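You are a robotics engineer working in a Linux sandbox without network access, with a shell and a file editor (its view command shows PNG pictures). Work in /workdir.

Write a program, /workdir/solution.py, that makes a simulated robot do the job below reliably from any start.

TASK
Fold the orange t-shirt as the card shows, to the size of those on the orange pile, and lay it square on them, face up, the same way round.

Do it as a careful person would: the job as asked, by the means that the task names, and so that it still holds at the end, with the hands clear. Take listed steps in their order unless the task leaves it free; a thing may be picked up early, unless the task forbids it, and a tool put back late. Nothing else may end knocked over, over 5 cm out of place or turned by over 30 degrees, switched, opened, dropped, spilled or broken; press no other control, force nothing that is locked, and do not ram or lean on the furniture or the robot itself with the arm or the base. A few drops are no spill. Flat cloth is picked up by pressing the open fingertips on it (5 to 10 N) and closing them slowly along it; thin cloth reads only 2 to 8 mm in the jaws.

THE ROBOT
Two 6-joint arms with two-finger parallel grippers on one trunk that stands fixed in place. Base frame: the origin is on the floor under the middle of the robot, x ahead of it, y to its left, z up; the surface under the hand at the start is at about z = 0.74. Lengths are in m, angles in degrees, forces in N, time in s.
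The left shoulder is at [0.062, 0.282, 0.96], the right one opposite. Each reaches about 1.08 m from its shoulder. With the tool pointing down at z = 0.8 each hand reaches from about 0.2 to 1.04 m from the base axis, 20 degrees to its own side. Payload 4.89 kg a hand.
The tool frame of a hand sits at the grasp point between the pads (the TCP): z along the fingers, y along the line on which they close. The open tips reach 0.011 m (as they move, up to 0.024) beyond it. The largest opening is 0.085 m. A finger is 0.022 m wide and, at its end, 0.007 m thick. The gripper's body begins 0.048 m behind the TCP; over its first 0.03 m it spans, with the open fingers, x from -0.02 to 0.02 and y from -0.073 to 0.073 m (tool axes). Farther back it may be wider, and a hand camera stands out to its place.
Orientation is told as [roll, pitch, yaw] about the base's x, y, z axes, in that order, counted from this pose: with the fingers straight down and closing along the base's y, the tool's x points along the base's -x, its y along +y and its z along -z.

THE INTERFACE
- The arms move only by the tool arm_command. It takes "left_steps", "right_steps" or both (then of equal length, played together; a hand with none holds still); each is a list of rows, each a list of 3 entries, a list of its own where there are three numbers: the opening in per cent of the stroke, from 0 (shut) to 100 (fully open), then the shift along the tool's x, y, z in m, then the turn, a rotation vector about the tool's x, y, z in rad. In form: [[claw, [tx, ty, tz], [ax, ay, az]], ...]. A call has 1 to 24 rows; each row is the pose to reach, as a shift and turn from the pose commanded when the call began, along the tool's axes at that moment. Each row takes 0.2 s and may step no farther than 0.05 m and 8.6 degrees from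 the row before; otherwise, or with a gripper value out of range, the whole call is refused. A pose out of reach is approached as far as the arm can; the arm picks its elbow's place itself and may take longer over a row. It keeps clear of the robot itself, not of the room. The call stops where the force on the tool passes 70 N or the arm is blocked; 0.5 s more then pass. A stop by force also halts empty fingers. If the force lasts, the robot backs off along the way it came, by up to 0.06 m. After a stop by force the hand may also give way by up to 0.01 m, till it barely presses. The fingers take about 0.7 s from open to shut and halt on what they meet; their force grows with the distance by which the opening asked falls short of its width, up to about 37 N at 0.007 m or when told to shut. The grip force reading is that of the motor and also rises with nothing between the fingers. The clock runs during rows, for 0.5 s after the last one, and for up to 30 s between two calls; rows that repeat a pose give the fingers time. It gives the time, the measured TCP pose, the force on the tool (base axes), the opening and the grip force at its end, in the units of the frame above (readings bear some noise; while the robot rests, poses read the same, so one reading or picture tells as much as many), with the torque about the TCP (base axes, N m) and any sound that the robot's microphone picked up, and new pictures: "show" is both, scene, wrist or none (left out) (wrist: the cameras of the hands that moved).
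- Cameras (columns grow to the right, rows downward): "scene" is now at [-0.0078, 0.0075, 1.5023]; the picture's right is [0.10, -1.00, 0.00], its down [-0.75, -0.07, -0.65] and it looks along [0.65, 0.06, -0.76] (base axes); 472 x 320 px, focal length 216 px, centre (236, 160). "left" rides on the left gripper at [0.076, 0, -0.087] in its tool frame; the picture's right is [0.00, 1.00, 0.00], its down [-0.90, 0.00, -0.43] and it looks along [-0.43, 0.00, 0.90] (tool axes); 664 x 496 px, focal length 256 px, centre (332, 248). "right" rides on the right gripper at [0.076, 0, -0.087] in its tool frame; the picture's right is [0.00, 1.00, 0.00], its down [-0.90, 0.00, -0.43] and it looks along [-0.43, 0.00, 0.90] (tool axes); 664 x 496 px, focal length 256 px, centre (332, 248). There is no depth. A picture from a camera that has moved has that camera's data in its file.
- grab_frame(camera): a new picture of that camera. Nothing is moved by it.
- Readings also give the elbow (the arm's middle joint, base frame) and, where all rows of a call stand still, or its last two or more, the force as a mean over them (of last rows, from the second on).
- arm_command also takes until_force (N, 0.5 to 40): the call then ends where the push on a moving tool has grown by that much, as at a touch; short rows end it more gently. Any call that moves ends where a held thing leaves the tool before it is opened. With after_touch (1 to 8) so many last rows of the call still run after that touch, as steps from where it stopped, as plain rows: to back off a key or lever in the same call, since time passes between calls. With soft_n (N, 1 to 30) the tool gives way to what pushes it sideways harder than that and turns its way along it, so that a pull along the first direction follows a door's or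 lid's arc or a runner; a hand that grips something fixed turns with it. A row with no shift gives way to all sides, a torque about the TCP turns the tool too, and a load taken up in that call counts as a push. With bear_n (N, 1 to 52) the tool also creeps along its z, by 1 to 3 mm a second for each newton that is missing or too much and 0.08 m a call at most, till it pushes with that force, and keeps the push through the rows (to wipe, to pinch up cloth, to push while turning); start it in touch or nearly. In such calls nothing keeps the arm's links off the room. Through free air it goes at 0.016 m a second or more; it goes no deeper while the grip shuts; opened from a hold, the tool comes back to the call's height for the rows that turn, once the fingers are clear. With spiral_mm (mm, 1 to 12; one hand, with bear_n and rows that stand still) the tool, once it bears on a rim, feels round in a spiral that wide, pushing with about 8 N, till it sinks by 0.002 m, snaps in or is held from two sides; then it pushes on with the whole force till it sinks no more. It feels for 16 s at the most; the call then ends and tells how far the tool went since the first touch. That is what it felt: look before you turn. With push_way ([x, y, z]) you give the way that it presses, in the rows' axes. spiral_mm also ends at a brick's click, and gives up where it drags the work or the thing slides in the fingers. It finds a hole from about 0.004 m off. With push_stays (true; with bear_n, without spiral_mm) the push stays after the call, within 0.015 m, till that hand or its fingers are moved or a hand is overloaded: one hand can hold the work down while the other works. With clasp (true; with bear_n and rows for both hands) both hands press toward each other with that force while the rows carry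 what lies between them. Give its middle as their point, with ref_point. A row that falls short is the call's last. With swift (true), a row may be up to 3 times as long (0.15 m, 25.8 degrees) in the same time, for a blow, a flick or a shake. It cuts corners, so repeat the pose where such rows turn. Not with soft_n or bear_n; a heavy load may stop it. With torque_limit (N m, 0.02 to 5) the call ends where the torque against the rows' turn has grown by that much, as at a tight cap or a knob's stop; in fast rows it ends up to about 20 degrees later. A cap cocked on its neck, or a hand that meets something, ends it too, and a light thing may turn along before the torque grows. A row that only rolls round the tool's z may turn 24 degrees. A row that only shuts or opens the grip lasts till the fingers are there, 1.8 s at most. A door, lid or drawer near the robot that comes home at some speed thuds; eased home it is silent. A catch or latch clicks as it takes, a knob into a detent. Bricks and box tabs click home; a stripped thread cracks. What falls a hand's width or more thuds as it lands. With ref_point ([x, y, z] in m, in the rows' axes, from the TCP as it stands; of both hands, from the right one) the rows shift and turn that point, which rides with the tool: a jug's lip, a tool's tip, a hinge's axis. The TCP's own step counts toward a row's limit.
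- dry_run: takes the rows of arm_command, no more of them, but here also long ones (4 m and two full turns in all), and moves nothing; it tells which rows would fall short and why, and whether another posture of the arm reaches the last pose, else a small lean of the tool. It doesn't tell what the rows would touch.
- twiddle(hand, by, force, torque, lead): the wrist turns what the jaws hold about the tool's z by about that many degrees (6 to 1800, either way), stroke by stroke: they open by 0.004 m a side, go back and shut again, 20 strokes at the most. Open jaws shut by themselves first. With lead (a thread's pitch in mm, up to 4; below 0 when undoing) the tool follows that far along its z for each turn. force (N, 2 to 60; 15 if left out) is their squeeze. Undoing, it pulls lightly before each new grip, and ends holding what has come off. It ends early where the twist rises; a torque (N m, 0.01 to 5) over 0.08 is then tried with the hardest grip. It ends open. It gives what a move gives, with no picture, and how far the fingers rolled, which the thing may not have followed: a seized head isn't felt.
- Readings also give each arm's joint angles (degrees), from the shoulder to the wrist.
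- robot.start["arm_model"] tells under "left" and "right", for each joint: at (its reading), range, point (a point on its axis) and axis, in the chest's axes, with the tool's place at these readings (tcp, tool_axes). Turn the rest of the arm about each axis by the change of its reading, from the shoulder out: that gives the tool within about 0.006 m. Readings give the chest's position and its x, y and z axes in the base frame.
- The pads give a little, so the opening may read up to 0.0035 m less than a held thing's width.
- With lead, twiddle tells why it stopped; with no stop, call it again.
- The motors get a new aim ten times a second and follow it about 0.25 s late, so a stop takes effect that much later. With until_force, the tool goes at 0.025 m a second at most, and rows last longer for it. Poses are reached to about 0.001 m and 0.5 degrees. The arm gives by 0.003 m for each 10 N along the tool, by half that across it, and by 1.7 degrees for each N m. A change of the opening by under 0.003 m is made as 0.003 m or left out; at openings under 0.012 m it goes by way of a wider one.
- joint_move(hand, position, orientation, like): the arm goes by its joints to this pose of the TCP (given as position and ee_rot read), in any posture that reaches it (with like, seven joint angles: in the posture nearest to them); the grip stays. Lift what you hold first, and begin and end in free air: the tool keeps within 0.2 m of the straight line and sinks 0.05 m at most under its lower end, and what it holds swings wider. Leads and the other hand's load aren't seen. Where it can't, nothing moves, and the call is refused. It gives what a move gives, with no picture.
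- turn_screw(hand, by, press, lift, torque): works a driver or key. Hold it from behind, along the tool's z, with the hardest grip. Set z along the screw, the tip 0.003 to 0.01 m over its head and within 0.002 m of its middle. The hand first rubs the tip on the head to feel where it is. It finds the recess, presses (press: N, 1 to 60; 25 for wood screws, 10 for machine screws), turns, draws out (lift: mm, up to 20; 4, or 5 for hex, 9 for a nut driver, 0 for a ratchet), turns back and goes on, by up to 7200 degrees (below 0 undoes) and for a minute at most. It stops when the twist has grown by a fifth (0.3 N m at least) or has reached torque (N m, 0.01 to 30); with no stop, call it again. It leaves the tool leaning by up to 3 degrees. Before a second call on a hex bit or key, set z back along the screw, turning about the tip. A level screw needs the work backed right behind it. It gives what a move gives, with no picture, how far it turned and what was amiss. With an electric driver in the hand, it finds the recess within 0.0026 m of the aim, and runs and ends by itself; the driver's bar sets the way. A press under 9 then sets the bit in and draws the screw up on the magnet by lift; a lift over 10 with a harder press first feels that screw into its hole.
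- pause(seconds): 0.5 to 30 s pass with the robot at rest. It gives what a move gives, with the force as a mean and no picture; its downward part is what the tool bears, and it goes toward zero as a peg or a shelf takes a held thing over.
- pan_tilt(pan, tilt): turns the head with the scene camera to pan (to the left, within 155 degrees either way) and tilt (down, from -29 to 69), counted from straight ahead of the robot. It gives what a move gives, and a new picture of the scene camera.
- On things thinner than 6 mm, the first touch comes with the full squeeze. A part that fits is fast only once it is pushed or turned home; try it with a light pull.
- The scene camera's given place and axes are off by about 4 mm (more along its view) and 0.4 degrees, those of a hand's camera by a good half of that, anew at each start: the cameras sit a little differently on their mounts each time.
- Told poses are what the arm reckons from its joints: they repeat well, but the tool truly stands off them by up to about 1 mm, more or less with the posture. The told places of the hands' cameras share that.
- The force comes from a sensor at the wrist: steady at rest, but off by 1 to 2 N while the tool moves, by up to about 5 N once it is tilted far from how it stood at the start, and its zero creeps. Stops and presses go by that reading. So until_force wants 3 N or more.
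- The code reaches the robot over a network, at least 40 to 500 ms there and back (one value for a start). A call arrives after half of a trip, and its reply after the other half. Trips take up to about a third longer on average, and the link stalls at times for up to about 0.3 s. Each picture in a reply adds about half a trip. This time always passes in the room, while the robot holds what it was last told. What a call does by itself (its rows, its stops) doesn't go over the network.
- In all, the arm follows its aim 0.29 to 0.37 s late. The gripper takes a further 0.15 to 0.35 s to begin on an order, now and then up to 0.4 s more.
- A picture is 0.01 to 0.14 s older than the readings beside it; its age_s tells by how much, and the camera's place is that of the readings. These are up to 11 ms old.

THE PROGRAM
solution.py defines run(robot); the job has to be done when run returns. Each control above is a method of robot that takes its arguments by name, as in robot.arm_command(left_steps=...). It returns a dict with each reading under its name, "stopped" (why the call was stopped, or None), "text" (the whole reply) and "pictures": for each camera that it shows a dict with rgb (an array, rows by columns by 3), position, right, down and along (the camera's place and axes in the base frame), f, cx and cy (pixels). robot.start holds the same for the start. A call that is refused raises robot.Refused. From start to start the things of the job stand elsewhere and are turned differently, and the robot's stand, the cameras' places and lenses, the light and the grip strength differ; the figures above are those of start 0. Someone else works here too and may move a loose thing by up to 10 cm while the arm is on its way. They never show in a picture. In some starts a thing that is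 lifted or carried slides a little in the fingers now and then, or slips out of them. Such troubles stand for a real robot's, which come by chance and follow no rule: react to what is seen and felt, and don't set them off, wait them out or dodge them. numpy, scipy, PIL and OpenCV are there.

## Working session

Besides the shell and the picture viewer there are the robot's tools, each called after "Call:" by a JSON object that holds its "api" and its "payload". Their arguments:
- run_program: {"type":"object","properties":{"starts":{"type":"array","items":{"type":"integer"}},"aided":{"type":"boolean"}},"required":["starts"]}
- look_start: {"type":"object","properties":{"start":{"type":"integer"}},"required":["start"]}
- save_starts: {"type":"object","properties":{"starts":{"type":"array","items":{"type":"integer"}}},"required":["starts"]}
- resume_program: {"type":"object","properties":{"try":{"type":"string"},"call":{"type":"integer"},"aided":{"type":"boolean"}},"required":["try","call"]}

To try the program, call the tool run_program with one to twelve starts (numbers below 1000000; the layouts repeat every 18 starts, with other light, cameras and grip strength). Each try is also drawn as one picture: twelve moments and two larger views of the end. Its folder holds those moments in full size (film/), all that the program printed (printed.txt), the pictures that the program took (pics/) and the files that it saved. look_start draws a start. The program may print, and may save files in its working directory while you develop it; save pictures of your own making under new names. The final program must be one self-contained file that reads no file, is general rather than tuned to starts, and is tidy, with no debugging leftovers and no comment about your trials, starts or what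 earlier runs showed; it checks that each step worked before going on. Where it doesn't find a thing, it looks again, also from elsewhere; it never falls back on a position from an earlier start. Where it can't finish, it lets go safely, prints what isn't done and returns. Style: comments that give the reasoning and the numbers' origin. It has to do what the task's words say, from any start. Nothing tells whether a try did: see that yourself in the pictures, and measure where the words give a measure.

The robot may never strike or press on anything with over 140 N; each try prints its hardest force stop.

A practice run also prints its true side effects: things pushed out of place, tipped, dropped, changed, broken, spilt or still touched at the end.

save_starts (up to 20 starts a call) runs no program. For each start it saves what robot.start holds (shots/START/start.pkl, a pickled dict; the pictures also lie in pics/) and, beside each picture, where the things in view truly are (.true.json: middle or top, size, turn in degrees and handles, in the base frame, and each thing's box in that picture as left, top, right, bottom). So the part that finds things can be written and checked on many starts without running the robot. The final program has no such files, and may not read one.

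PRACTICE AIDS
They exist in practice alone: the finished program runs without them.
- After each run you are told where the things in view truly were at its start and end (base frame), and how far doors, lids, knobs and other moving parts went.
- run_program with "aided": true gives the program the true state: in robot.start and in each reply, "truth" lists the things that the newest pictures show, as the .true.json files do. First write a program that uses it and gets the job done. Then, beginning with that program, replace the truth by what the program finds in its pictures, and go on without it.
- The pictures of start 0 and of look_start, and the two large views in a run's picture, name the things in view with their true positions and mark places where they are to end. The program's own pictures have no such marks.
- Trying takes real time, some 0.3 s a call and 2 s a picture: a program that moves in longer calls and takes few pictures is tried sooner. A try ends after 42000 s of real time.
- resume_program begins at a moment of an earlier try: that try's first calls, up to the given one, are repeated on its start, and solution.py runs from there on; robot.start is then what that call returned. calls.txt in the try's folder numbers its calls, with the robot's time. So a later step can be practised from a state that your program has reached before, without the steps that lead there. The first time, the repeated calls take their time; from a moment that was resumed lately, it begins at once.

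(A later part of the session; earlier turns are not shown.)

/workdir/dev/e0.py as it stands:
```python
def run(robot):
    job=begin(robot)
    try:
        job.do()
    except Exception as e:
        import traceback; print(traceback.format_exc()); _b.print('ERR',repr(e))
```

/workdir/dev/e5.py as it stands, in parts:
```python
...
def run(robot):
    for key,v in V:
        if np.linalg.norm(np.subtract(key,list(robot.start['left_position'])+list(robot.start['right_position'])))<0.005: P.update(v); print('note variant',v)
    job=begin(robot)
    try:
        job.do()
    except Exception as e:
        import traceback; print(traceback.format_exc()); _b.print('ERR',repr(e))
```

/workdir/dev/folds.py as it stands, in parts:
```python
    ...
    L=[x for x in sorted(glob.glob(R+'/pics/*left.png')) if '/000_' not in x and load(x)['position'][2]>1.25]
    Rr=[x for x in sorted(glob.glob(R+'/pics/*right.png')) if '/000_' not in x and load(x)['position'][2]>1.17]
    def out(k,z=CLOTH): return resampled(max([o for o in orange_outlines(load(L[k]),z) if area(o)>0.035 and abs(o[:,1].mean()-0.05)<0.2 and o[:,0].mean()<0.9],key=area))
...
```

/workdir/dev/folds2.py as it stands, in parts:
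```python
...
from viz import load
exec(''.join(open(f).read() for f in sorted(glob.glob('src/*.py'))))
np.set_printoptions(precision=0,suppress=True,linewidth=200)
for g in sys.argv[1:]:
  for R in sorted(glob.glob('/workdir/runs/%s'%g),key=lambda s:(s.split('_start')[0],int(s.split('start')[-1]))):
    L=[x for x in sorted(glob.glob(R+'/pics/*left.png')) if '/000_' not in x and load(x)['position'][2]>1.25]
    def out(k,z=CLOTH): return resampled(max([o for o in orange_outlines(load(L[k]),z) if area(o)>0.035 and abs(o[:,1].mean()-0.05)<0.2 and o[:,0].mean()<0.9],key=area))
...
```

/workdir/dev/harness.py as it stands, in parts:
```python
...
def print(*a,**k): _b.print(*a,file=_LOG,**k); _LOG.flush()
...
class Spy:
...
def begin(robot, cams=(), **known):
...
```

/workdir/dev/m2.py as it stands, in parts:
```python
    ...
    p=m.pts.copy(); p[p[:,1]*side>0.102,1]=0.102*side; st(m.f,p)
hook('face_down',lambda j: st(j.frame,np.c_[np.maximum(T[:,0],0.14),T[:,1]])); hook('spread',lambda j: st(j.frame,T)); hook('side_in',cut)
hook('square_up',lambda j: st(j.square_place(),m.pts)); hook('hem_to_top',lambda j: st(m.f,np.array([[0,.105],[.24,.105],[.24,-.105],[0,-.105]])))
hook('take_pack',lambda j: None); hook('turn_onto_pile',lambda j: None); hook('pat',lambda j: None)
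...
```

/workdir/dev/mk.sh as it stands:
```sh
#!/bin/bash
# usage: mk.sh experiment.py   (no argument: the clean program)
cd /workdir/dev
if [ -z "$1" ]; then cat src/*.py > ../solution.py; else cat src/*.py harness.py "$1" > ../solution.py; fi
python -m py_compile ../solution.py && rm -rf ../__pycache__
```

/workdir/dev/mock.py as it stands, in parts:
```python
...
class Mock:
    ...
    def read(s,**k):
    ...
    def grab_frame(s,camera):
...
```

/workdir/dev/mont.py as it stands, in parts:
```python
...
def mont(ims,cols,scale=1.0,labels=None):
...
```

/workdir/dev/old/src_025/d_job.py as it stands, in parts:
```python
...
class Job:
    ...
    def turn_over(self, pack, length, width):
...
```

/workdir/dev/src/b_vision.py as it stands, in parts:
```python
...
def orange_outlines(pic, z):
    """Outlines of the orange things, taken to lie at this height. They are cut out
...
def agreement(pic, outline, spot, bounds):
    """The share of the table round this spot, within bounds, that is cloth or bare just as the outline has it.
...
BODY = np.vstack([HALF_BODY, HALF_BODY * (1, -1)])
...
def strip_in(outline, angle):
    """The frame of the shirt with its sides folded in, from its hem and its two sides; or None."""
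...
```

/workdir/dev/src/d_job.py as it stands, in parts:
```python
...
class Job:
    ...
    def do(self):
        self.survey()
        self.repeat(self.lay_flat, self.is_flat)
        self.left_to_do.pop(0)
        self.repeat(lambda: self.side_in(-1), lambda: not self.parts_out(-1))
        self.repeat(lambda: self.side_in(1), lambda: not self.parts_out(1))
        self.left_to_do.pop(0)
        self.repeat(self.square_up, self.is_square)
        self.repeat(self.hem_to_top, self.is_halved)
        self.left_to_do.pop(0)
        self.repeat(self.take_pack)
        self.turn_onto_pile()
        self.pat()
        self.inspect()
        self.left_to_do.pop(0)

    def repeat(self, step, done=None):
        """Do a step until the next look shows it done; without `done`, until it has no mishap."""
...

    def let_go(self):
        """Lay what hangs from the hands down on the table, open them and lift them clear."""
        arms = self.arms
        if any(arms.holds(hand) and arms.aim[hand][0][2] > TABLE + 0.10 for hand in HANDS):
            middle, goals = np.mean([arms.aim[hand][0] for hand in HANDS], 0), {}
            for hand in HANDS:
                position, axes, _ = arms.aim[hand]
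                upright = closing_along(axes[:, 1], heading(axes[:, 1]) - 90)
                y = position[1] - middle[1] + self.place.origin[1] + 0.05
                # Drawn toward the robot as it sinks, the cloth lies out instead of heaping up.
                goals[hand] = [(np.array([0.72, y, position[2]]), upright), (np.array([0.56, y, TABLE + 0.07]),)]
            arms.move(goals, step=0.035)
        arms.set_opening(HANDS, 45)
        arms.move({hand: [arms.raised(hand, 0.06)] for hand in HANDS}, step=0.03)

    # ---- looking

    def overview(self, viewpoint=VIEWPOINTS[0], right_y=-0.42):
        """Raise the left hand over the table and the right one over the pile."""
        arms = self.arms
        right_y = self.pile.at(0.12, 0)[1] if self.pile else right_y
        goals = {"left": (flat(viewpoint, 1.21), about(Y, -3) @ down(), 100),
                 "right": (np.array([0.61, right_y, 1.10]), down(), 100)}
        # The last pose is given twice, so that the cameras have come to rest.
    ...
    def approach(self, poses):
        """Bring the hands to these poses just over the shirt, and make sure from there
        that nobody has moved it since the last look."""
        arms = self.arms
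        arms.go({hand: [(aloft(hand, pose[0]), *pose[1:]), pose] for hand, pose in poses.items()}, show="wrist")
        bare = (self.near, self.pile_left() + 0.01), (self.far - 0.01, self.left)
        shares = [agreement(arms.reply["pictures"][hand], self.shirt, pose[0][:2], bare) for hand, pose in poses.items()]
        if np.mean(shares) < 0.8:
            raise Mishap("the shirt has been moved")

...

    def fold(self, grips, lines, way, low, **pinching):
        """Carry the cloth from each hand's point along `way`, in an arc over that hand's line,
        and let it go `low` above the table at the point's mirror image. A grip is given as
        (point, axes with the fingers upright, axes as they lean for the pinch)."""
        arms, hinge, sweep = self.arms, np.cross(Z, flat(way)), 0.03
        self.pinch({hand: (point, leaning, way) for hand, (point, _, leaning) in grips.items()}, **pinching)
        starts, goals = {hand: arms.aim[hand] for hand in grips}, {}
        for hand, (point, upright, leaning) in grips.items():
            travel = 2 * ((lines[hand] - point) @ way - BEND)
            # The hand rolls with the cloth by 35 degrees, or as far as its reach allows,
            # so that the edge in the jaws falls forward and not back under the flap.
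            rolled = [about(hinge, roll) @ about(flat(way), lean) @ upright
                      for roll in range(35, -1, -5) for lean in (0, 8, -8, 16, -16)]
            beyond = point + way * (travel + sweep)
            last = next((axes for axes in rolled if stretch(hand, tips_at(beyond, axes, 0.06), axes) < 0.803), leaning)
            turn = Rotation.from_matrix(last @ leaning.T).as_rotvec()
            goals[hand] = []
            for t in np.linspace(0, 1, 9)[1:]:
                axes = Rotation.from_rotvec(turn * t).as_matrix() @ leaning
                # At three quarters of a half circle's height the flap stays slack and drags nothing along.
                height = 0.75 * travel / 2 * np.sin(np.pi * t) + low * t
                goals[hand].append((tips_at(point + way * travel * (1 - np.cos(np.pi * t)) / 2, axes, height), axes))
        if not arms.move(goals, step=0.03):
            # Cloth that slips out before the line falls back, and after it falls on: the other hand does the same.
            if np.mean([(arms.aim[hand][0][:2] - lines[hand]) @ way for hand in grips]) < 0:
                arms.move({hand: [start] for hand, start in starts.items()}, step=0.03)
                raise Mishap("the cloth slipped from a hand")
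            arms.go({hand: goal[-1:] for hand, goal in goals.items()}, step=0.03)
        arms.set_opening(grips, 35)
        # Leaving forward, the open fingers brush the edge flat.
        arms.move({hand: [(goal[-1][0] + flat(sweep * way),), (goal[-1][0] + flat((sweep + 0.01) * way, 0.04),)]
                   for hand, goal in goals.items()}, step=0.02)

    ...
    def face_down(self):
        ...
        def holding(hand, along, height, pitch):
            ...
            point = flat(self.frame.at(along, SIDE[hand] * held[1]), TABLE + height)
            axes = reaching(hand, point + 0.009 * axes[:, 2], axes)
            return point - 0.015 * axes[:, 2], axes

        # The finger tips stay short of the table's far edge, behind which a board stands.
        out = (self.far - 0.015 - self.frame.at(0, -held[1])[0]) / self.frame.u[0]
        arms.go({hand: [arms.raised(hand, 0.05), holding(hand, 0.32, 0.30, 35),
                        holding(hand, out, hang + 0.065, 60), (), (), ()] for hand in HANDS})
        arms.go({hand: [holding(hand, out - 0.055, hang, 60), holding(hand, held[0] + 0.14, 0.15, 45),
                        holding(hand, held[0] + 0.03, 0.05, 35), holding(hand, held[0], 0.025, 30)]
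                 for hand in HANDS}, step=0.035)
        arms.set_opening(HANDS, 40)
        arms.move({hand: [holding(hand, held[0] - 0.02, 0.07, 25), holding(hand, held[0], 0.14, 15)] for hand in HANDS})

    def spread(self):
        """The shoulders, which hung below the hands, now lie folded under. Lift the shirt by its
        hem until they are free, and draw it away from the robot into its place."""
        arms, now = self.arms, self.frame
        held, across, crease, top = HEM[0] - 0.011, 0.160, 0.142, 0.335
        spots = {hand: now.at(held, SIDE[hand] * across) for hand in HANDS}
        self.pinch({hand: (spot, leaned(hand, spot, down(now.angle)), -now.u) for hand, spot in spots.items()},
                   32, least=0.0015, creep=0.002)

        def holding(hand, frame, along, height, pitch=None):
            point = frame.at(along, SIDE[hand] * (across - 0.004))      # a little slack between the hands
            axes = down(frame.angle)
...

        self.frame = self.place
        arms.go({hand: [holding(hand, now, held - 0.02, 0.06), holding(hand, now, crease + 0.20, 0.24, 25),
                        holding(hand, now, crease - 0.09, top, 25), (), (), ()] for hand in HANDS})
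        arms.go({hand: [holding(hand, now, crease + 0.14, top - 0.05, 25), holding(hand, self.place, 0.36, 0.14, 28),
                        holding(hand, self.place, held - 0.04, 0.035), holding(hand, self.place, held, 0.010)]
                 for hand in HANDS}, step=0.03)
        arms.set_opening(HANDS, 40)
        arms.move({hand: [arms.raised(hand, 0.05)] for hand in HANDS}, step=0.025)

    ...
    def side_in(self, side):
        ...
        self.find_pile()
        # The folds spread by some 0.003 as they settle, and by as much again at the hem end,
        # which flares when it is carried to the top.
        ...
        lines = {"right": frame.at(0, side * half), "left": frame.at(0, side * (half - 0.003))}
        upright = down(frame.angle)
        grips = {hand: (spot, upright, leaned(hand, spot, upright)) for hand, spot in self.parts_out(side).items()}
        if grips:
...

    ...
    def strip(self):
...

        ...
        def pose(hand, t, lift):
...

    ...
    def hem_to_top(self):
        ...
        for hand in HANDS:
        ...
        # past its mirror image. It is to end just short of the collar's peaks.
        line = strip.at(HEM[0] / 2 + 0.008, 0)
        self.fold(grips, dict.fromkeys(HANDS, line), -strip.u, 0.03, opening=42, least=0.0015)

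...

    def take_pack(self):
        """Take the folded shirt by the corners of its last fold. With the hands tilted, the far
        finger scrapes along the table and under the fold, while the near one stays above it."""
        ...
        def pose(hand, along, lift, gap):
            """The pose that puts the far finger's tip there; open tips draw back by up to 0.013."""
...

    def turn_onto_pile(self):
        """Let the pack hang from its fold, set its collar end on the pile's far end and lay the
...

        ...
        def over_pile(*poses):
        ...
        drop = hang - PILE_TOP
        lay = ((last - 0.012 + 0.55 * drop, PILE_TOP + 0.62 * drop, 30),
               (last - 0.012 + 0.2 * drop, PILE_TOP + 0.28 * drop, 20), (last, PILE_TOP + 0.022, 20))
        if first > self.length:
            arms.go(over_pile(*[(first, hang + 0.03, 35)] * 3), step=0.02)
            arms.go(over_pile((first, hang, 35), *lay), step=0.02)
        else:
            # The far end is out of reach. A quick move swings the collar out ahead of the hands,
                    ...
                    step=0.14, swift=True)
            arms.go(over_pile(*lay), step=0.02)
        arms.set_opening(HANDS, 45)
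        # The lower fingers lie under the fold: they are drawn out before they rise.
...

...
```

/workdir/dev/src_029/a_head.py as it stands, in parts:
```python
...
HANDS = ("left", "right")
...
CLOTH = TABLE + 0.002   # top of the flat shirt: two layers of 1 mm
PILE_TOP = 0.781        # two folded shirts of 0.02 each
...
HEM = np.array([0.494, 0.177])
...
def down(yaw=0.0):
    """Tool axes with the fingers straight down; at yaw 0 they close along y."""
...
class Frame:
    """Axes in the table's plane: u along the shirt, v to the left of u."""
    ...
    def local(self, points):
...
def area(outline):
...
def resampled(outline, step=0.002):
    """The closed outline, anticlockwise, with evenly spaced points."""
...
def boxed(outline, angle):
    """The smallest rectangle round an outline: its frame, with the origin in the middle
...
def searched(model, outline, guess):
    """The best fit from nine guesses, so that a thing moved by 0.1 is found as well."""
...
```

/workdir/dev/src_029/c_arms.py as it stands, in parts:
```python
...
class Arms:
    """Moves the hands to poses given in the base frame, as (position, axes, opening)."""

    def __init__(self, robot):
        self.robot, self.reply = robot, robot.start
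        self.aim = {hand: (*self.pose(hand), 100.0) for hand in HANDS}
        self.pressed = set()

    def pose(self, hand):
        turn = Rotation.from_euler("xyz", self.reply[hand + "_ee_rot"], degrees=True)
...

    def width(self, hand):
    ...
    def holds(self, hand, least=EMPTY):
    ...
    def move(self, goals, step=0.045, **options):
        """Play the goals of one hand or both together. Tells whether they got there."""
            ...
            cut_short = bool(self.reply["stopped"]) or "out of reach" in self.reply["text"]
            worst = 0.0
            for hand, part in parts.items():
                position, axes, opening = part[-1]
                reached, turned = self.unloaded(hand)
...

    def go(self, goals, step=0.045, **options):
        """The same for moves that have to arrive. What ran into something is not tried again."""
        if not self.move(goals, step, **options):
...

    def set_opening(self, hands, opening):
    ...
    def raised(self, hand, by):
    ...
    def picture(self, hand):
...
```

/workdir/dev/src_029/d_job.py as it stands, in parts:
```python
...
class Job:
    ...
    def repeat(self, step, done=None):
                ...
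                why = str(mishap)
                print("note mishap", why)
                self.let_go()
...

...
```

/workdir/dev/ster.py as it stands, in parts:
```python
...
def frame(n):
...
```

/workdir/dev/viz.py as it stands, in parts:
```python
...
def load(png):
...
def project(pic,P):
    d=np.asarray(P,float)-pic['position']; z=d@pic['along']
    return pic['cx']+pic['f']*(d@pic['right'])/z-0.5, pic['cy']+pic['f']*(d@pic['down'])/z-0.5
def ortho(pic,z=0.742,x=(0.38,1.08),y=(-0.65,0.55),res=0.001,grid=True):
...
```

View /workdir/dev/out/a.png

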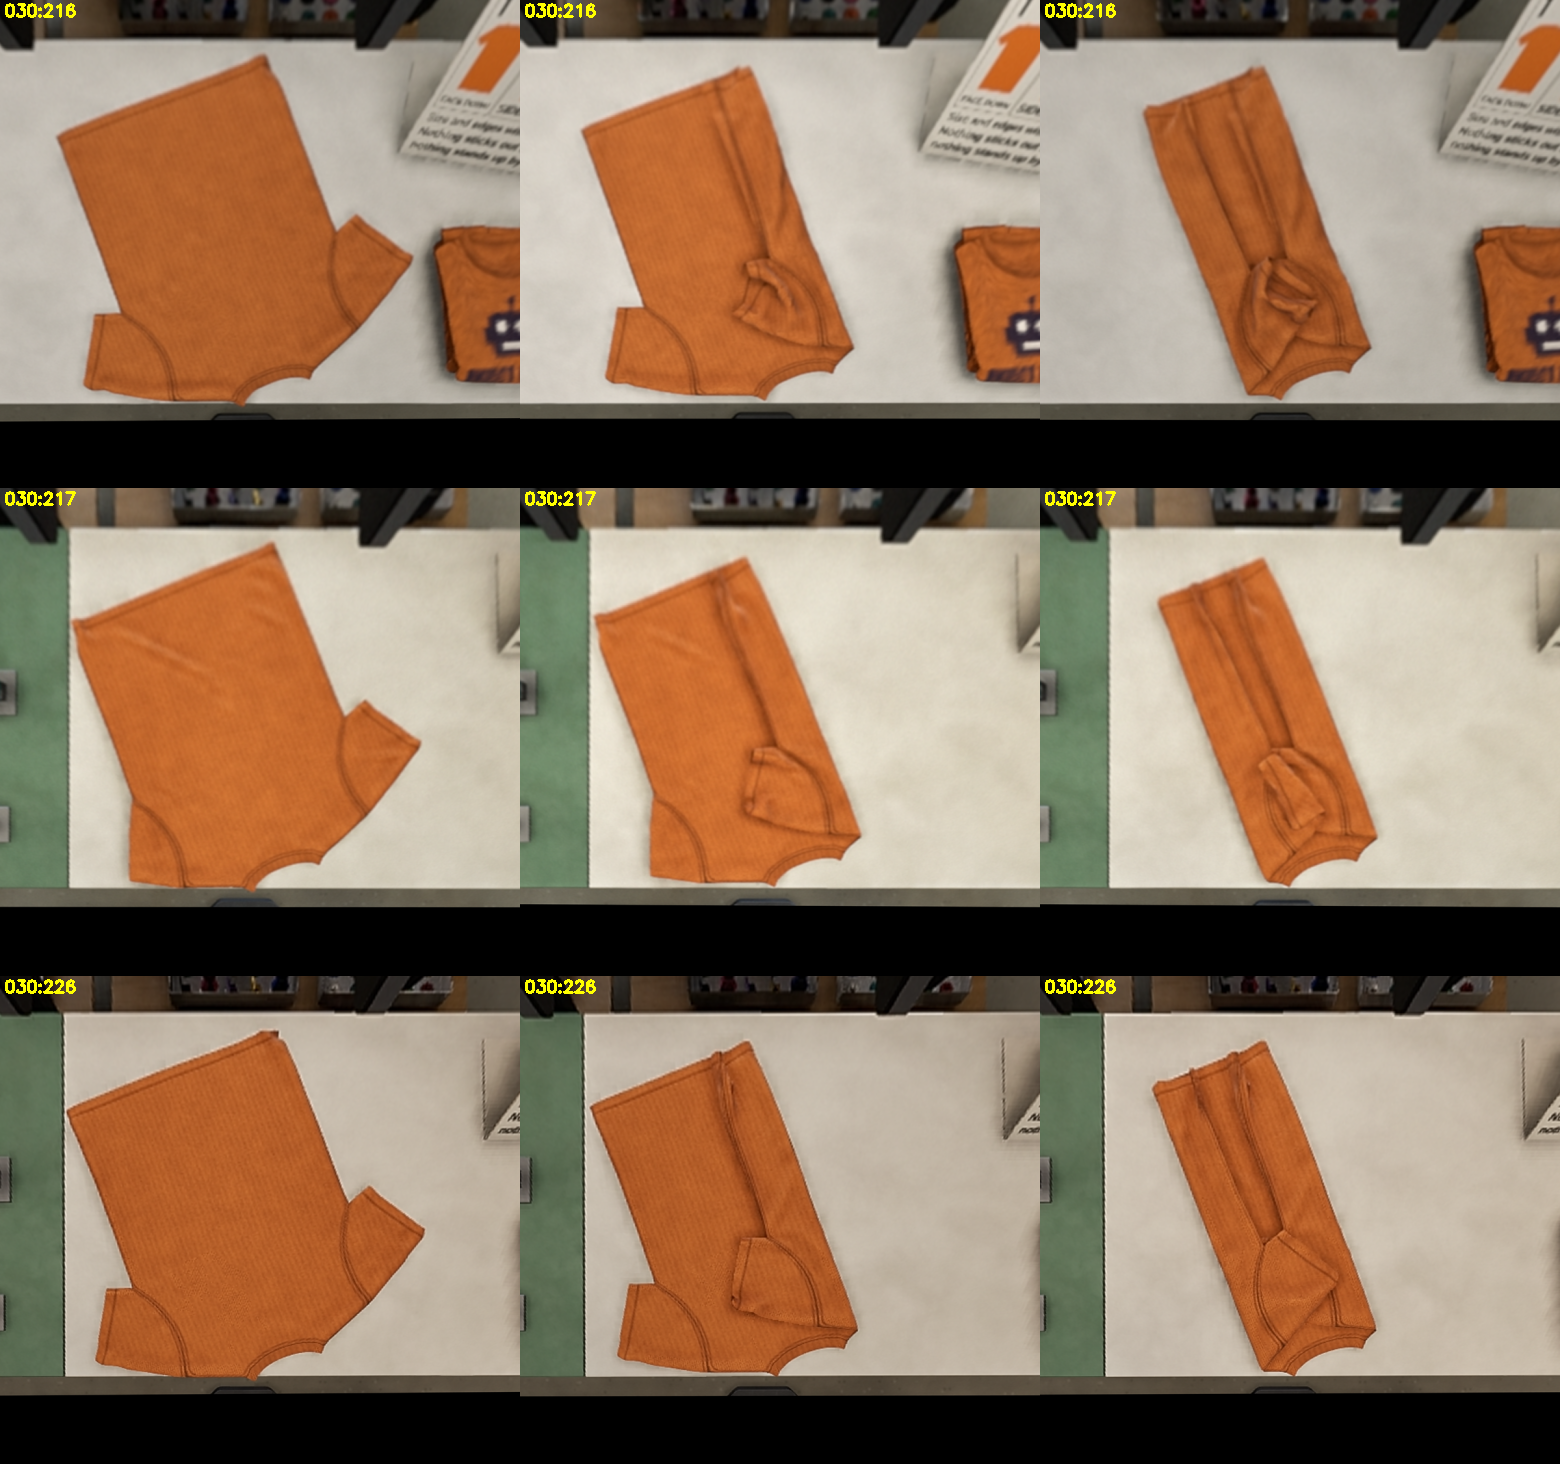

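```bash
cd /workdir/dev; cat > folds3.py <<'EOF'
import sys,glob,numpy as np
from viz import load
exec(''.join(open(f).read() for f in sorted(glob.glob('src/*.py'))))
np.set_printoptions(precision=1,suppress=True,linewidth=200)
A=[]
for g,narrow in zip(sys.argv[1::2],sys.argv[2::2]):
  for R in sorted(glob.glob('/workdir/runs/%s'%g),key=lambda s:(s.split('_start')[0],int(s.split('start')[-1]))):
    L=[x for x in sorted(glob.glob(R+'/pics/*left.png')) if '/000_' not in x and load(x)['position'][2]>1.25]
    Rr=[x for x in sorted(glob.glob(R+'/pics/*right.png')) if '/000_' not in x and load(x)['position'][2]>1.17]
    def out(k,z=CLOTH): return resampled(max([o for o in orange_outlines(load(L[k]),z) if area(o)>0.035 and abs(o[:,1].mean()-0.05)<0.2 and o[:,0].mean()<0.9],key=area))
    W=[boxed(o,0)[2] for o in orange_outlines(load(Rr[2]),PILE_TOP-0.016) if area(o)>0.035 and o[:,1].mean()<-0.25 and area(o)<0.06][0]
    f2,_=searched(BODY,out(2),Frame((0.446,0.01),21)); f3,_=searched(BODY[BODY[:,1]>-0.09],out(3),f2)
    def edge(o,f,s,x):
        a,b=f.local(o).T; return np.median((b*s)[(abs(a-x)<0.05)&(b*s>0)])
    xs=(0.12,0.40); o5=out(5); f5=strip_in(o5,0)
    d1=np.array([edge(out(3),f3,-1,x) for x in xs]); plan=W/2-float(narrow)-np.array([0,0.003])
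    w=np.array([edge(o5,f5,1,x)+edge(o5,f5,-1,x) for x in xs])
    A.append(np.r_[d1,d1-plan,w-2*plan,w-plan-d1]*1e3)
A=np.array(A); print(A); print('mean',A.mean(0),'sd',A.std(0))
EOF
python folds3.py '029_*' 0.001 '030_*' 0.003
```

```text
[[ 98.6  98.3  -8.5  -5.8  -6.7   1.7   1.8   7.4]
 [ 96.3  93.6  -8.8  -8.4  -9.9  -5.7  -1.2   2.8]
 [ 98.   97.5 -10.5  -8.1 -10.1   1.4   0.4   9.4]
 [101.   96.   -4.9  -6.9  -4.9  -1.1   0.1   5.8]
 [ 96.3  98.1 -10.5  -5.7 -12.    3.9  -1.5   9.6]
 [103.2 107.6  -2.8   4.5  -7.    5.6  -4.2   1.1]
 [ 90.9  90.8 -14.3 -11.4 -12.6  -9.    1.7   2.4]
 [101.9 104.2  -4.7   0.6  -3.9   2.9   0.8   2.3]
 [ 95.8 102.9 -11.   -0.9 -11.4  -0.7  -0.5   0.2]
 [ 99.1 109.1  -6.9   6.1  -3.   10.1   3.8   4. ]
 [100.  103.9  -6.7   0.2 -18.7   6.9 -12.    6.7]
 [101.7 105.   -4.6   1.7  -8.8   3.5  -4.3   1.7]
 [ 99.4 102.6  -4.8   1.4  -3.2   8.1   1.6   6.7]
 [ 93.8  91.2  -9.6  -9.3 -16.5 -11.   -7.   -1.7]
 [ 98.7 104.9  -5.6   3.7 -10.5   6.1  -5.    2.4]
 [ 97.2  97.4  -5.9  -2.8  -8.2   5.1  -2.3   7.9]
 [ 96.9  92.3  -6.5  -8.1  -8.2  -6.1  -1.7   2. ]
 [ 87.5  93.  -15.8  -7.3 -12.7  -4.    3.1   3.3]
 [ 91.9  87.7 -11.8 -13.  -10.   -5.1   1.8   7.8]
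 [101.3 106.2  -2.6   5.2  -3.8   8.6  -1.2   3.3]
 [ 91.   95.4 -13.2  -5.8 -12.1   0.8   1.1   6.6]
 [101.1  99.2  -2.6  -1.5  -1.7   5.9   1.    7.5]
 [101.8 103.4  -1.9   2.6  -4.    5.9  -2.1   3.3]
 [ 97.6  99.8  -6.7  -1.6  -8.1   1.2  -1.4   2.7]]
mean [97.5 99.2 -7.5 -2.9 -8.7  1.5 -1.1  4.4] sd [4.  5.7 3.8 5.4 4.2 5.6 3.4 3. ]
```

```bash
cd /workdir/dev; python - <<'EOF'
import sys,glob,cv2,numpy as np
from viz import load,ortho
from mont import mont
exec(''.join(open(f).read() for f in sorted(glob.glob('src/*.py'))))
ims=[];lab=[]
for R in sorted(glob.glob('/workdir/runs/030_*')):
    L=[x for x in sorted(glob.glob(R+'/pics/*left.png')) if '/000_' not in x and load(x)['position'][2]>1.25]
    def out(k,z=CLOTH): return resampled(max([o for o in orange_outlines(load(L[k]),z) if area(o)>0.035 and abs(o[:,1].mean()-0.05)<0.2 and o[:,0].mean()<0.9],key=area))
    f=strip_in(out(5),0); y=f.origin[1]; a5=f.local(out(5))[:,0]; a6,b6=f.local(out(6,CLOTH+0.006)).T
    print(R[-3:],'strip from %.3f to %.3f; pack from %.3f to %.3f (nose %.3f)'%(a5.min(),a5.max(),a6.min(),a6.max(),np.median(a6[(a6>0.15)&(abs(b6)<0.08)])), 'origin x %.3f'%f.origin[0])
    ims.append(ortho(load(L[6]),z=0.748,x=(0.39,0.72),y=(y-0.14,y+0.14),res=0.0007,grid=False)); lab.append(R[-3:])
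cv2.imwrite('out/a.png',mont(ims,4,1.0,lab))
EOF
```

```text
216 strip from 0.004 to 0.499; pack from -0.002 to 0.250 (nose 0.250) origin x 0.421
217 strip from 0.008 to 0.495; pack from 0.000 to 0.248 (nose 0.248) origin x 0.427
220 strip from 0.001 to 0.500; pack from -0.006 to 0.249 (nose 0.248) origin x 0.423
223 strip from -0.001 to 0.498; pack from 0.010 to 0.256 (nose 0.254) origin x 0.426
225 strip from 0.003 to 0.497; pack from -0.002 to 0.249 (nose 0.248) origin x 0.424
226 strip from -0.003 to 0.499; pack from 0.007 to 0.254 (nose 0.252) origin x 0.427
228 strip from 0.004 to 0.498; pack from 0.002 to 0.253 (nose 0.251) origin x 0.423
229 strip from 0.004 to 0.497; pack from -0.003 to 0.247 (nose 0.247) origin x 0.420
230 strip from -0.000 to 0.497; pack from 0.016 to 0.259 (nose 0.259) origin x 0.428
231 strip from -0.004 to 0.498; pack from -0.001 to 0.250 (nose 0.250) origin x 0.421
232 strip from -0.002 to 0.499; pack from -0.001 to 0.248 (nose 0.247) origin x 0.422
233 strip from -0.001 to 0.501; pack from 0.005 to 0.253 (nose 0.252) origin x 0.425
```

View /workdir/dev/out/a.png

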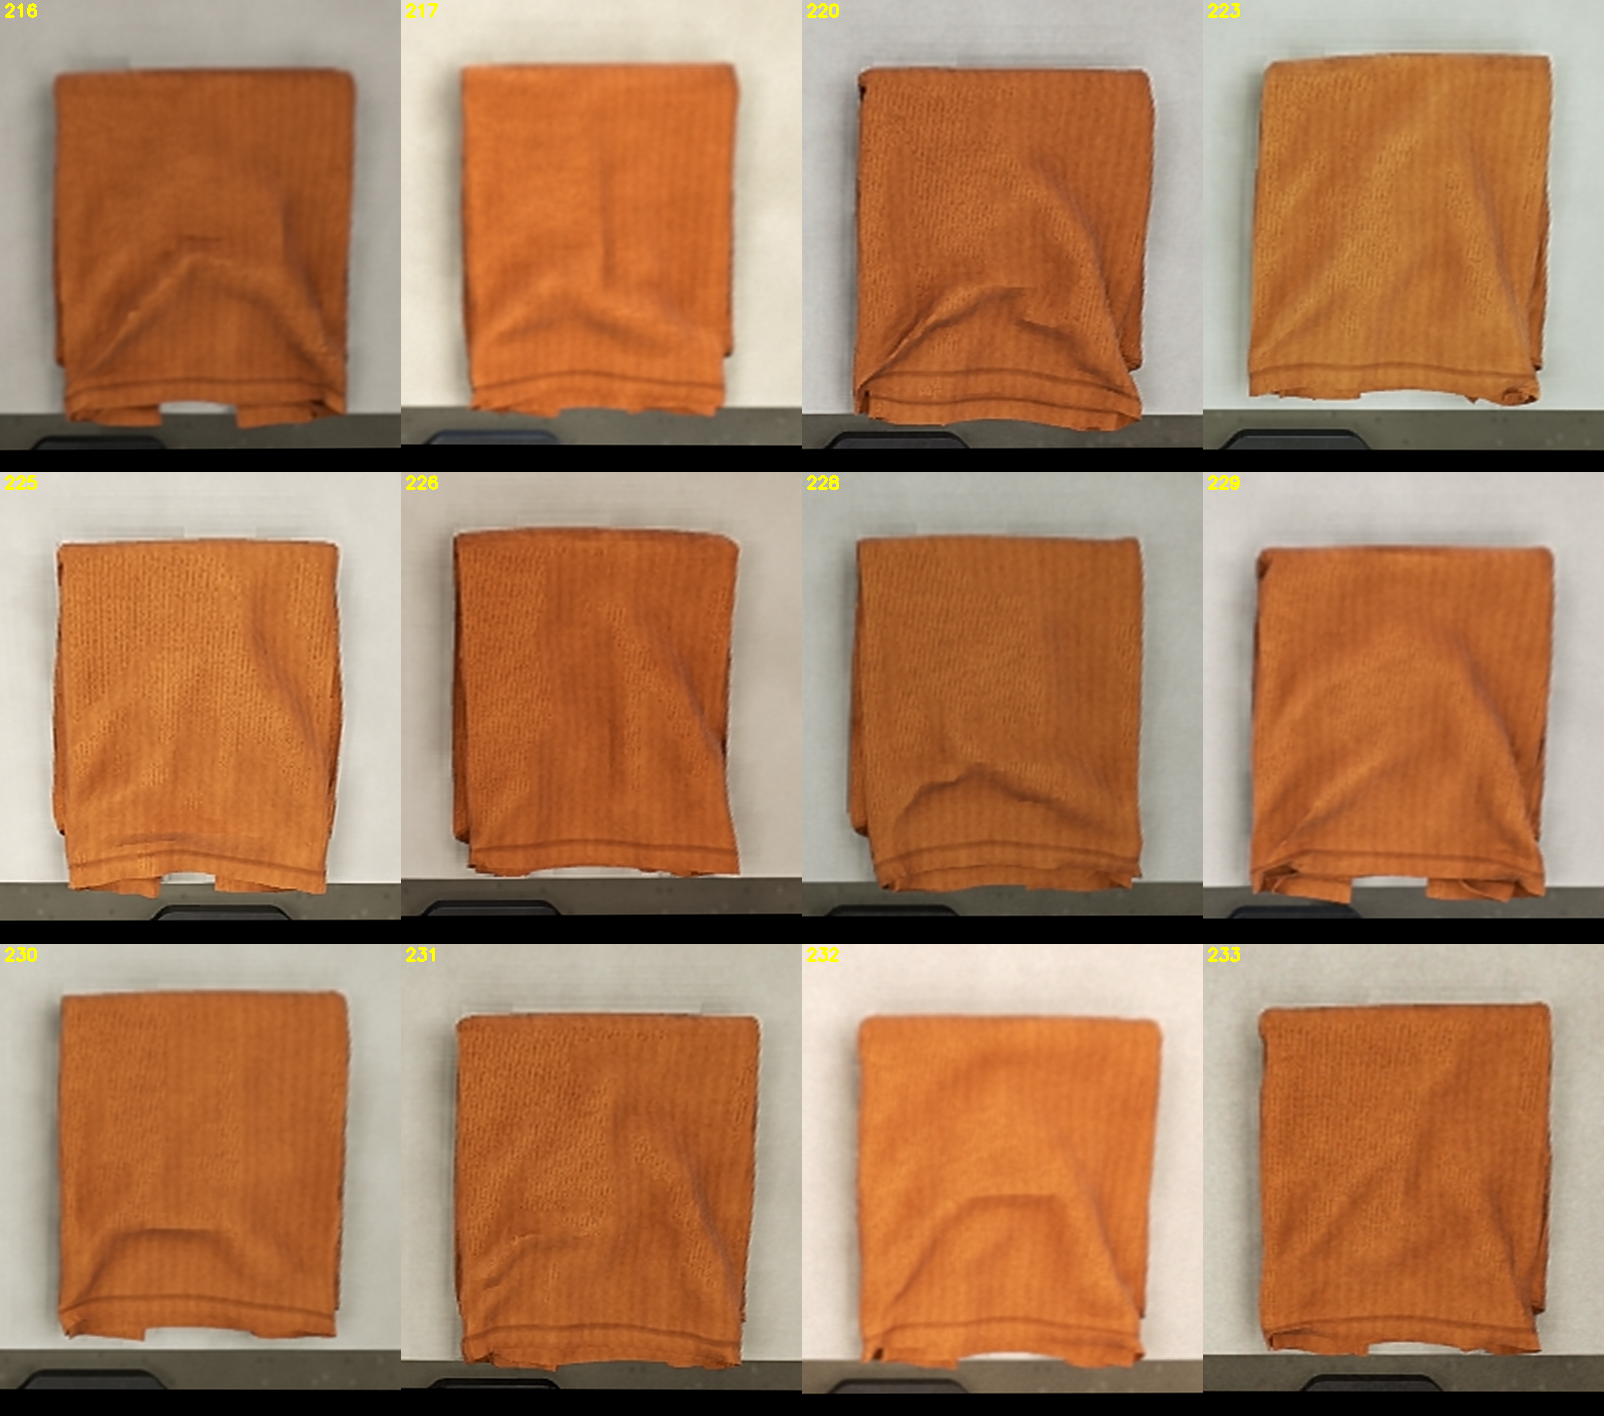

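```bash
cd /workdir/dev; grep -h ">>" ../runs/*/log.txt | sed 's/[0-9.]\+/N/g' | cut -c1-260 | sort | uniq -c | sort -rn | head -20; grep -l "left the" ../runs/*/log.txt | head -30; head -12 ../runs/030_start216/calls.txt | cut -c1-200
```

```text
     11       >> stopped in row N (right hand): the force on the tool passed its limit at N N (the readings are from after the stop); the commanded pose is now the measured one ['stopped in row N (right hand): the force on the tool passed its limit at N N (the reading
      7       >> stopped in row N (right hand): the force on the tool changed by as much as was asked; the commanded pose now lies on the row's line, as far along as the tool got ["stopped in row N (right hand): the force on the tool changed by as much as was asked; t
      5       >> None ["left hand out of reach, approached as far as the arm can: row N (row N: the arm would meet the robot's body; short by N m and N degrees)"]
      3       >> None ['left hand out of reach, approached as far as the arm can: row N (row N: joint N at its end (N is at the shoulder); short by N m and N degrees)']
      2       >> stopped in row N (right hand): the held thing left the tool; the commanded pose is now the measured one ['stopped in row N (right hand): the held thing left the tool; the commanded pose is now the measured one']
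      2       >> stopped in row N (left hand): the held thing left the tool; the commanded pose is now the measured one ['stopped in row N (left hand): the held thing left the tool; the commanded pose is now the measured one']
      2       >> None ['right hand out of reach, approached as far as the arm can: row N (row N: the arm would meet the other arm; short by N m and N degrees)']
      2       >> None ['right hand out of reach, approached as far as the arm can: row N (row N: joint N at its end (N is at the shoulder); short by N m and N degrees)']
      1       >> stopped in row N (left hand): the force on the tool passed its limit at N N (the readings are from after the stop); the commanded pose is now the measured one ['stopped in row N (left hand): the force on the tool passed its limit at N N (the readings 
      1       >> stopped in row N (left hand): the arm was blocked (forearm on something outside); the commanded pose is now the measured one ['stopped in row N (left hand): the arm was blocked (forearm on something outside); the commanded pose is now the measured one
../runs/020_start1/log.txt
../runs/024_start41/log.txt
../runs/024_start42/log.txt
../runs/025_start57/log.txt
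1 2.5 s arm_command
2 2.7 s grab_frame
3 3.3 s grab_frame
4 6.7 s arm_command
5 7.9 s arm_command
6 9.2 s arm_command
7 15.0 s arm_command
8 16.2 s arm_command
9 20.8 s arm_command
10 25.3 s arm_command
11 26.9 s arm_command
12 28.7 s arm_command
```

```bash
cd /workdir/dev; mkdir -p src_030 && cp src/*.py src_030/; cat > ed.py <<'EOF'
def edit(p,pairs):
    s=open(p).read()
    for a,b in pairs:
        assert s.count(a)==1,(a,s.count(a))
        s=s.replace(a,b)
    open(p,'w').write(s)
EOF
python - <<'EOF'
from ed import edit
edit('src/c_arms.py',[
('''    """Moves the hands to poses given in the base frame, as (position, axes, opening)."""
''','''    """Moves the hands to poses given in the base frame, as (position, axes, opening).
    `trail` holds the rows that they have gone through since they were shut."""
'''),
('''        self.pressed = set()

''','''        self.pressed, self.trail = set(), []

'''),
('''            worst = 0.0
            for hand, part in parts.items():
''','''            self.extend_trail(parts, cut_short, pressing="bear_n" in options)
            worst = 0.0
            for hand, part in parts.items():
'''),
('''    def go(self, goals, step=0.045, **options):
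''','''    def extend_trail(self, parts, cut_short, pressing):
        if pressing or any(part[-1][2] > 0 for part in parts.values()):
            self.trail = []
            return
        rows = [dict(zip(parts, poses)) for poses in zip(*parts.values())]
        gaps = [sum(np.linalg.norm(row[hand][0] - self.pose(hand)[0]) for hand in row) for row in rows]
        self.trail += rows[:np.argmin(gaps)] if cut_short else rows

    def retrace(self):
        if self.trail:
            self.move({hand: [row.get(hand, ()) for row in self.trail[::-1]] for hand in self.trail[-1]}, step=0.05)

    def go(self, goals, step=0.045, **options):
'''),
])
s=open('src/d_job.py').read()
a=s.index('    def let_go(self):'); b=s.index('    # ---- looking')
old_let_go=s[a:b]
a=s.index('        if not arms.move(goals, step=0.03):\n            # Cloth that slips'); b=s.index('        arms.set_opening(grips, 35)')
old_slip=s[a:b]
a=s.index('        # The folds spread by some'); b=s.index('        upright = down(frame.angle)\n')
old_lines=s[a:b]
edit('src/d_job.py',[
(old_let_go,'''    def let_go(self):
        """Take what a hand still holds back the way it came, so that it lies much as it lay;
        then open the hands and lift them clear."""
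        arms = self.arms
        if any(arms.holds(hand) for hand in HANDS):
            arms.retrace()
        arms.set_opening(HANDS, 45)
        arms.move({hand: [arms.raised(hand, 0.06)] for hand in HANDS}, step=0.03)

'''),
(old_slip,'''        # Cloth that slips out before the line falls back, and after it falls on: the other hand does the same.
        self.lay(goals, 0.03, lambda: np.mean([(arms.aim[hand][0][:2] - lines[hand]) @ way for hand in grips]) > 0)
'''),
('''        starts, goals = {hand: arms.aim[hand] for hand in grips}, {}
''','''        goals = {}
'''),
('''    def fold(self, grips, lines, way, low, **pinching):
''','''    def lay(self, goals, step, far_enough=lambda: True):
        """Lay cloth down through these goals. If it slips from one hand, the other finishes alone."""
        try:
            self.arms.go(goals, step)
        except Mishap:
            if not far_enough():
                raise
            self.arms.go({hand: goal[-1:] for hand, goal in goals.items()}, step)

    def fold(self, grips, lines, way, low, **pinching):
'''),
('''        arms.go({hand: [holding(hand, out - 0.055, hang, 60), holding(hand, held[0] + 0.14, 0.15, 45),
                        holding(hand, held[0] + 0.03, 0.05, 35), holding(hand, held[0], 0.025, 30)]
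                 for hand in HANDS}, step=0.035)
''','''        self.lay({hand: [holding(hand, out - 0.055, hang, 60), holding(hand, held[0] + 0.14, 0.15, 45),
                         holding(hand, held[0] + 0.03, 0.05, 35), holding(hand, held[0], 0.025, 30)]
                  for hand in HANDS}, 0.035)
'''),
('''        self.frame = self.place
        arms.go({hand: [holding(hand, now, held - 0.02''','''        arms.go({hand: [holding(hand, now, held - 0.02'''),
('''        arms.go({hand: [holding(hand, now, crease + 0.14, top - 0.05, 25), holding(hand, self.place, 0.36, 0.14, 28),
                        holding(hand, self.place, held - 0.04, 0.035), holding(hand, self.place, held, 0.010)]
                 for hand in HANDS}, step=0.03)
''','''        self.frame = self.place
        self.lay({hand: [holding(hand, now, crease + 0.14, top - 0.05, 25), holding(hand, self.place, 0.36, 0.14, 28),
                         holding(hand, self.place, held - 0.04, 0.035), holding(hand, self.place, held, 0.010)]
                  for hand in HANDS}, 0.03)
'''),
(old_lines,'''        frame, lines = self.frame, {}
        along, across = frame.local(self.shirt).T
        # At the hem a fold flares by some 0.004, so it is made that much narrower there.
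        for hand, at, half in (("right", 0.12, self.width / 2), ("left", 0.40, self.width / 2 - 0.004)):
            if side > 0:
                # A pinch draws the shirt along, so the first fold lies about 0.008 short of half
                # the width. What it is off from that, the second fold makes up for.
                first = -np.median(across[(abs(along - at) < 0.05) & (across < 0)])
                half += np.clip(self.width / 2 - 0.008 - first, -0.012, 0.012)
            lines[hand] = frame.at(0, side * half)
'''),
('line = strip.at(HEM[0] / 2 + 0.008, 0)','line = strip.at(HEM[0] / 2 + 0.009, 0)'),
('''        self.repeat(self.take_pack)
        self.turn_onto_pile()
''','''        self.repeat(self.turn_over)
'''),
('''    def take_pack(self):
''','''    def turn_over(self):
        self.take_pack()
        self.lay_on_pile()

    def take_pack(self):
'''),
('def turn_onto_pile(self):','def lay_on_pile(self):'),
('''            arms.go(over_pile((first, hang, 35), *lay), step=0.02)
''','''            self.lay(over_pile((first, hang, 35), *descent), 0.02)
'''),
('''            arms.go(over_pile(*lay), step=0.02)
''','''            self.lay(over_pile(*descent), 0.02)
'''),
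('''        lay = ((last - 0.012 + 0.55 * drop, PILE_TOP + 0.62 * drop, 30),
               (last - 0.012''','''        descent = ((last - 0.012 + 0.55 * drop, PILE_TOP + 0.62 * drop, 30),
                   (last - 0.012'''),
('''        shares = [agreement(arms.reply["pictures"][hand], self.shirt, pose[0][:2], bare) for hand, pose in poses.items()]
''','''        pictures = arms.reply["pictures"]
        shares = [agreement(pictures[hand], self.shirt, pose[0][:2], bare) for hand, pose in poses.items()]
'''),
])
EOF
sed -i 's/turn_onto_pile/lay_on_pile/' m2.py; python m2.py e0.py 0 7 2>&1 | tail; cat mkv.py
```

```text
  0 hem_to_top -gap -0.05 w3-cam call 59 row 1 | D left 0.81 call 55 row 17
  7 hem_to_top -gap -0.052 w3-cam call 59 row 1
  7 lay_on_pile D left 0.813 call 77 row 1
"""mkv.py '{start:dict}' : writes the variants into e5.py, keyed by the hands' start places"""
import sys,pickle,re
V=eval(sys.argv[1]); T=[]
for n,v in V.items():
    st=pickle.load(open('/workdir/shots/%d/start.pkl'%n,'rb')); T.append((list(map(float,st['left_position']))+list(map(float,st['right_position'])),v))
s=open('e5.py').read(); s=re.sub(r'(?m)^V=.*$',lambda m:'V='+repr(T),s); open('e5.py','w').write(s)
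```

```bash
cd /workdir/dev; python - <<'EOF'
from ed import edit
edit('src/c_arms.py',[("for hand in self.trail[-1]}, step=0.05)","for hand in self.trail[-1]})")])
EOF
cat > e10.py <<'EOF'
V=[]
F={}; CUR=[None,0,0]; COUNT={}
def _wrap(name):
    old=getattr(Job,name)
    def new(self,*a,**k):
        key=name+(str(a[0]) if name=='side_in' else ''); COUNT[key]=COUNT.get(key,0)+1; CUR[:]=[key,COUNT[key],0]
        print('note step',key,COUNT[key])
        if F.get('moved')==key and COUNT[key]==1:
            d=np.array([0.03,-0.06]); self.shirt=self.shirt+d; self.frame=Frame(self.frame.origin+d,self.frame.angle); print('note fault moved')
        if F.get('pile') and key=='lay_on_pile' and COUNT[key]==1:
            self.pile=Frame(self.pile.origin+F['pile'],self.pile.angle); print('note fault pile',F['pile'])
        try: return old(self,*a,**k)
        except Trouble as t: print('note mishap',type(t).__name__,t); raise
    setattr(Job,name,new)
for _n in ('face_down','spread','side_in','square_up','hem_to_top','take_pack','lay_on_pile','pat','inspect'): _wrap(_n)
_cmd=Spy.arm_command
def cmd(s,**kw):
    hs=[h for h in HANDS if h+'_steps' in kw]; rows=kw[hs[0]+'_steps']
    if len(rows)>=5 and all(r[0]==0 for r in rows) and 'bear_n' not in kw:
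        CUR[2]+=1; f=F.get('slip')
        if f and CUR[0]==f[0] and CUR[1]==1 and CUR[2]==f[1]:
            k=max(1,int(f[2]*len(rows))); print('note fault slip',f,k,len(rows))
            _cmd(s,**{h+'_steps':kw[h+'_steps'][:k] for h in hs})
            _cmd(s,**{h+'_steps':[[45,[0,0,0],[0,0,0]]]*5 for h in f[3]})
            r=dict(_cmd(s,**{h+'_steps':[[0,[0,0,0],[0,0,0]]] for h in f[3]})); s.r.grab_frame(camera='scene')
            r['stopped']='stopped in row %d: the held thing left the tool'%k
            return r
    return _cmd(s,**kw)
Spy.arm_command=cmd
def run(robot):
    F.clear(); COUNT.clear()
    for key,v in V:
        if np.linalg.norm(np.subtract(key,list(robot.start['left_position'])+list(robot.start['right_position'])))<0.005: F.update(v); print('note variant',v)
    job=begin(robot)
    try:
        job.do()
    except Exception as e:
        import traceback; print(traceback.format_exc()); _b.print('ERR',repr(e),job.left_to_do)
        job.let_go(); job.overview(); job.arms.picture('left')
EOF
sed -i "s/open('e5.py')/open(sys.argv[2])/; s/open('e5.py','w')/open(sys.argv[2],'w')/" mkv.py
python mkv.py "{0:dict(slip=('face_down',1,0.25,['left'])), 2:dict(slip=('face_down',2,0.6,['right'])), 3:dict(moved='face_down',slip=('spread',1,0.5,['left'])), 4:dict(slip=('spread',2,0.5,['right'])), 5:dict(slip=('side_in-1',1,0.3,['right']),pile=(0.02,-0.05)), 6:dict(slip=('side_in-1',1,0.62,['left']),moved='hem_to_top'), 8:dict(slip=('side_in1',1,0.35,['left']),pile=(-0.02,0.06)), 11:dict(slip=('side_in1',1,0.62,['right']),moved='side_in-1'), 12:dict(slip=('hem_to_top',1,0.3,['right'])), 13:dict(slip=('hem_to_top',1,0.65,['left'])), 15:dict(slip=('lay_on_pile',1,0.4,['left'])), 16:dict(slip=('lay_on_pile',2,0.5,['right']))}" e10.py
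python m2.py e10.py 0 3 5 15 16 2>&1 | tail -40; grep -c . log.txt; grep "note" log.txt | tr '\n' ';' | cut -c1-2500
```

```text
  0 hem_to_top -gap -0.05 w3-cam call 73 row 1 | D left 0.81 call 69 row 17
  3 hem_to_top -gap -0.051 w3-cam call 74 row 17
  5 hem_to_top -gap -0.052 w3-cam call 74 row 1
  15 hem_to_top -gap -0.051 w3-cam call 58 row 0
  16 hem_to_top -gap -0.051 w3-cam call 55 row 17
  16 lay_on_pile D left 0.81 call 93 row 1
548
note variant {'slip': ('face_down', 1, 0.25, ['left'])};note step face_down 1;note fault slip ('face_down', 1, 0.25, ['left']) 4 19;note mishap Mishap the cloth slipped from a hand;note step face_down 2;note step spread 1;note step side_in-1 1;note step side_in1 1;note step square_up 1;note step hem_to_top 1;note step take_pack 1;note step lay_on_pile 1;note step pat 1;note step inspect 1;note variant {'moved': 'face_down', 'slip': ('spread', 1, 0.5, ['left'])};note step face_down 1;note fault moved;note mishap Mishap the shirt has been moved;note step face_down 2;note step spread 1;note fault slip ('spread', 1, 0.5, ['left']) 8 17;note mishap Mishap the cloth slipped from a hand;note step spread 2;note step side_in-1 1;note step side_in1 1;note step square_up 1;note step hem_to_top 1;note step take_pack 1;note step lay_on_pile 1;note step pat 1;note step inspect 1;note variant {'slip': ('side_in-1', 1, 0.3, ['right']), 'pile': (0.02, -0.05)};note step face_down 1;note step spread 1;note step side_in-1 1;note fault slip ('side_in-1', 1, 0.3, ['right']) 5 17;note mishap Mishap the cloth slipped from a hand;note step side_in-1 2;note step side_in1 1;note step square_up 1;note step hem_to_top 1;note step take_pack 1;note step lay_on_pile 1;note fault pile (0.02, -0.05);note step pat 1;note step inspect 1;note variant {'slip': ('lay_on_pile',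 1, 0.4, ['left'])};note step face_down 1;note step spread 1;note step side_in-1 1;note step side_in1 1;note step square_up 1;note step hem_to_top 1;note step take_pack 1;note step lay_on_pile 1;note fault slip ('lay_on_pile', 1, 0.4, ['left']) 5 13;note mishap Mishap the cloth slipped from a hand;note step take_pack 2;note step lay_on_pile 2;note step pat 1;note step inspect 1;note variant {'slip': ('lay_on_pile', 2, 0.5, ['right'])};note step face_down 1;note step spread 1;note step side_in-1 1;note step side_in1 1;note step square_up 1;note step hem_to_top 1;note step take_pack 1;note step lay_on_pile 1;note fault slip ('lay_on_pile', 2, 0.5, ['right']) 7 15;note mishap Mishap the cloth slipped from a hand;note step take_pack 2;note step lay_on_pile 2;note step pat 1;note step inspect 1;
```

```bash
cd /workdir/dev; ./mk.sh e10.py
```

```text
(no output)
```

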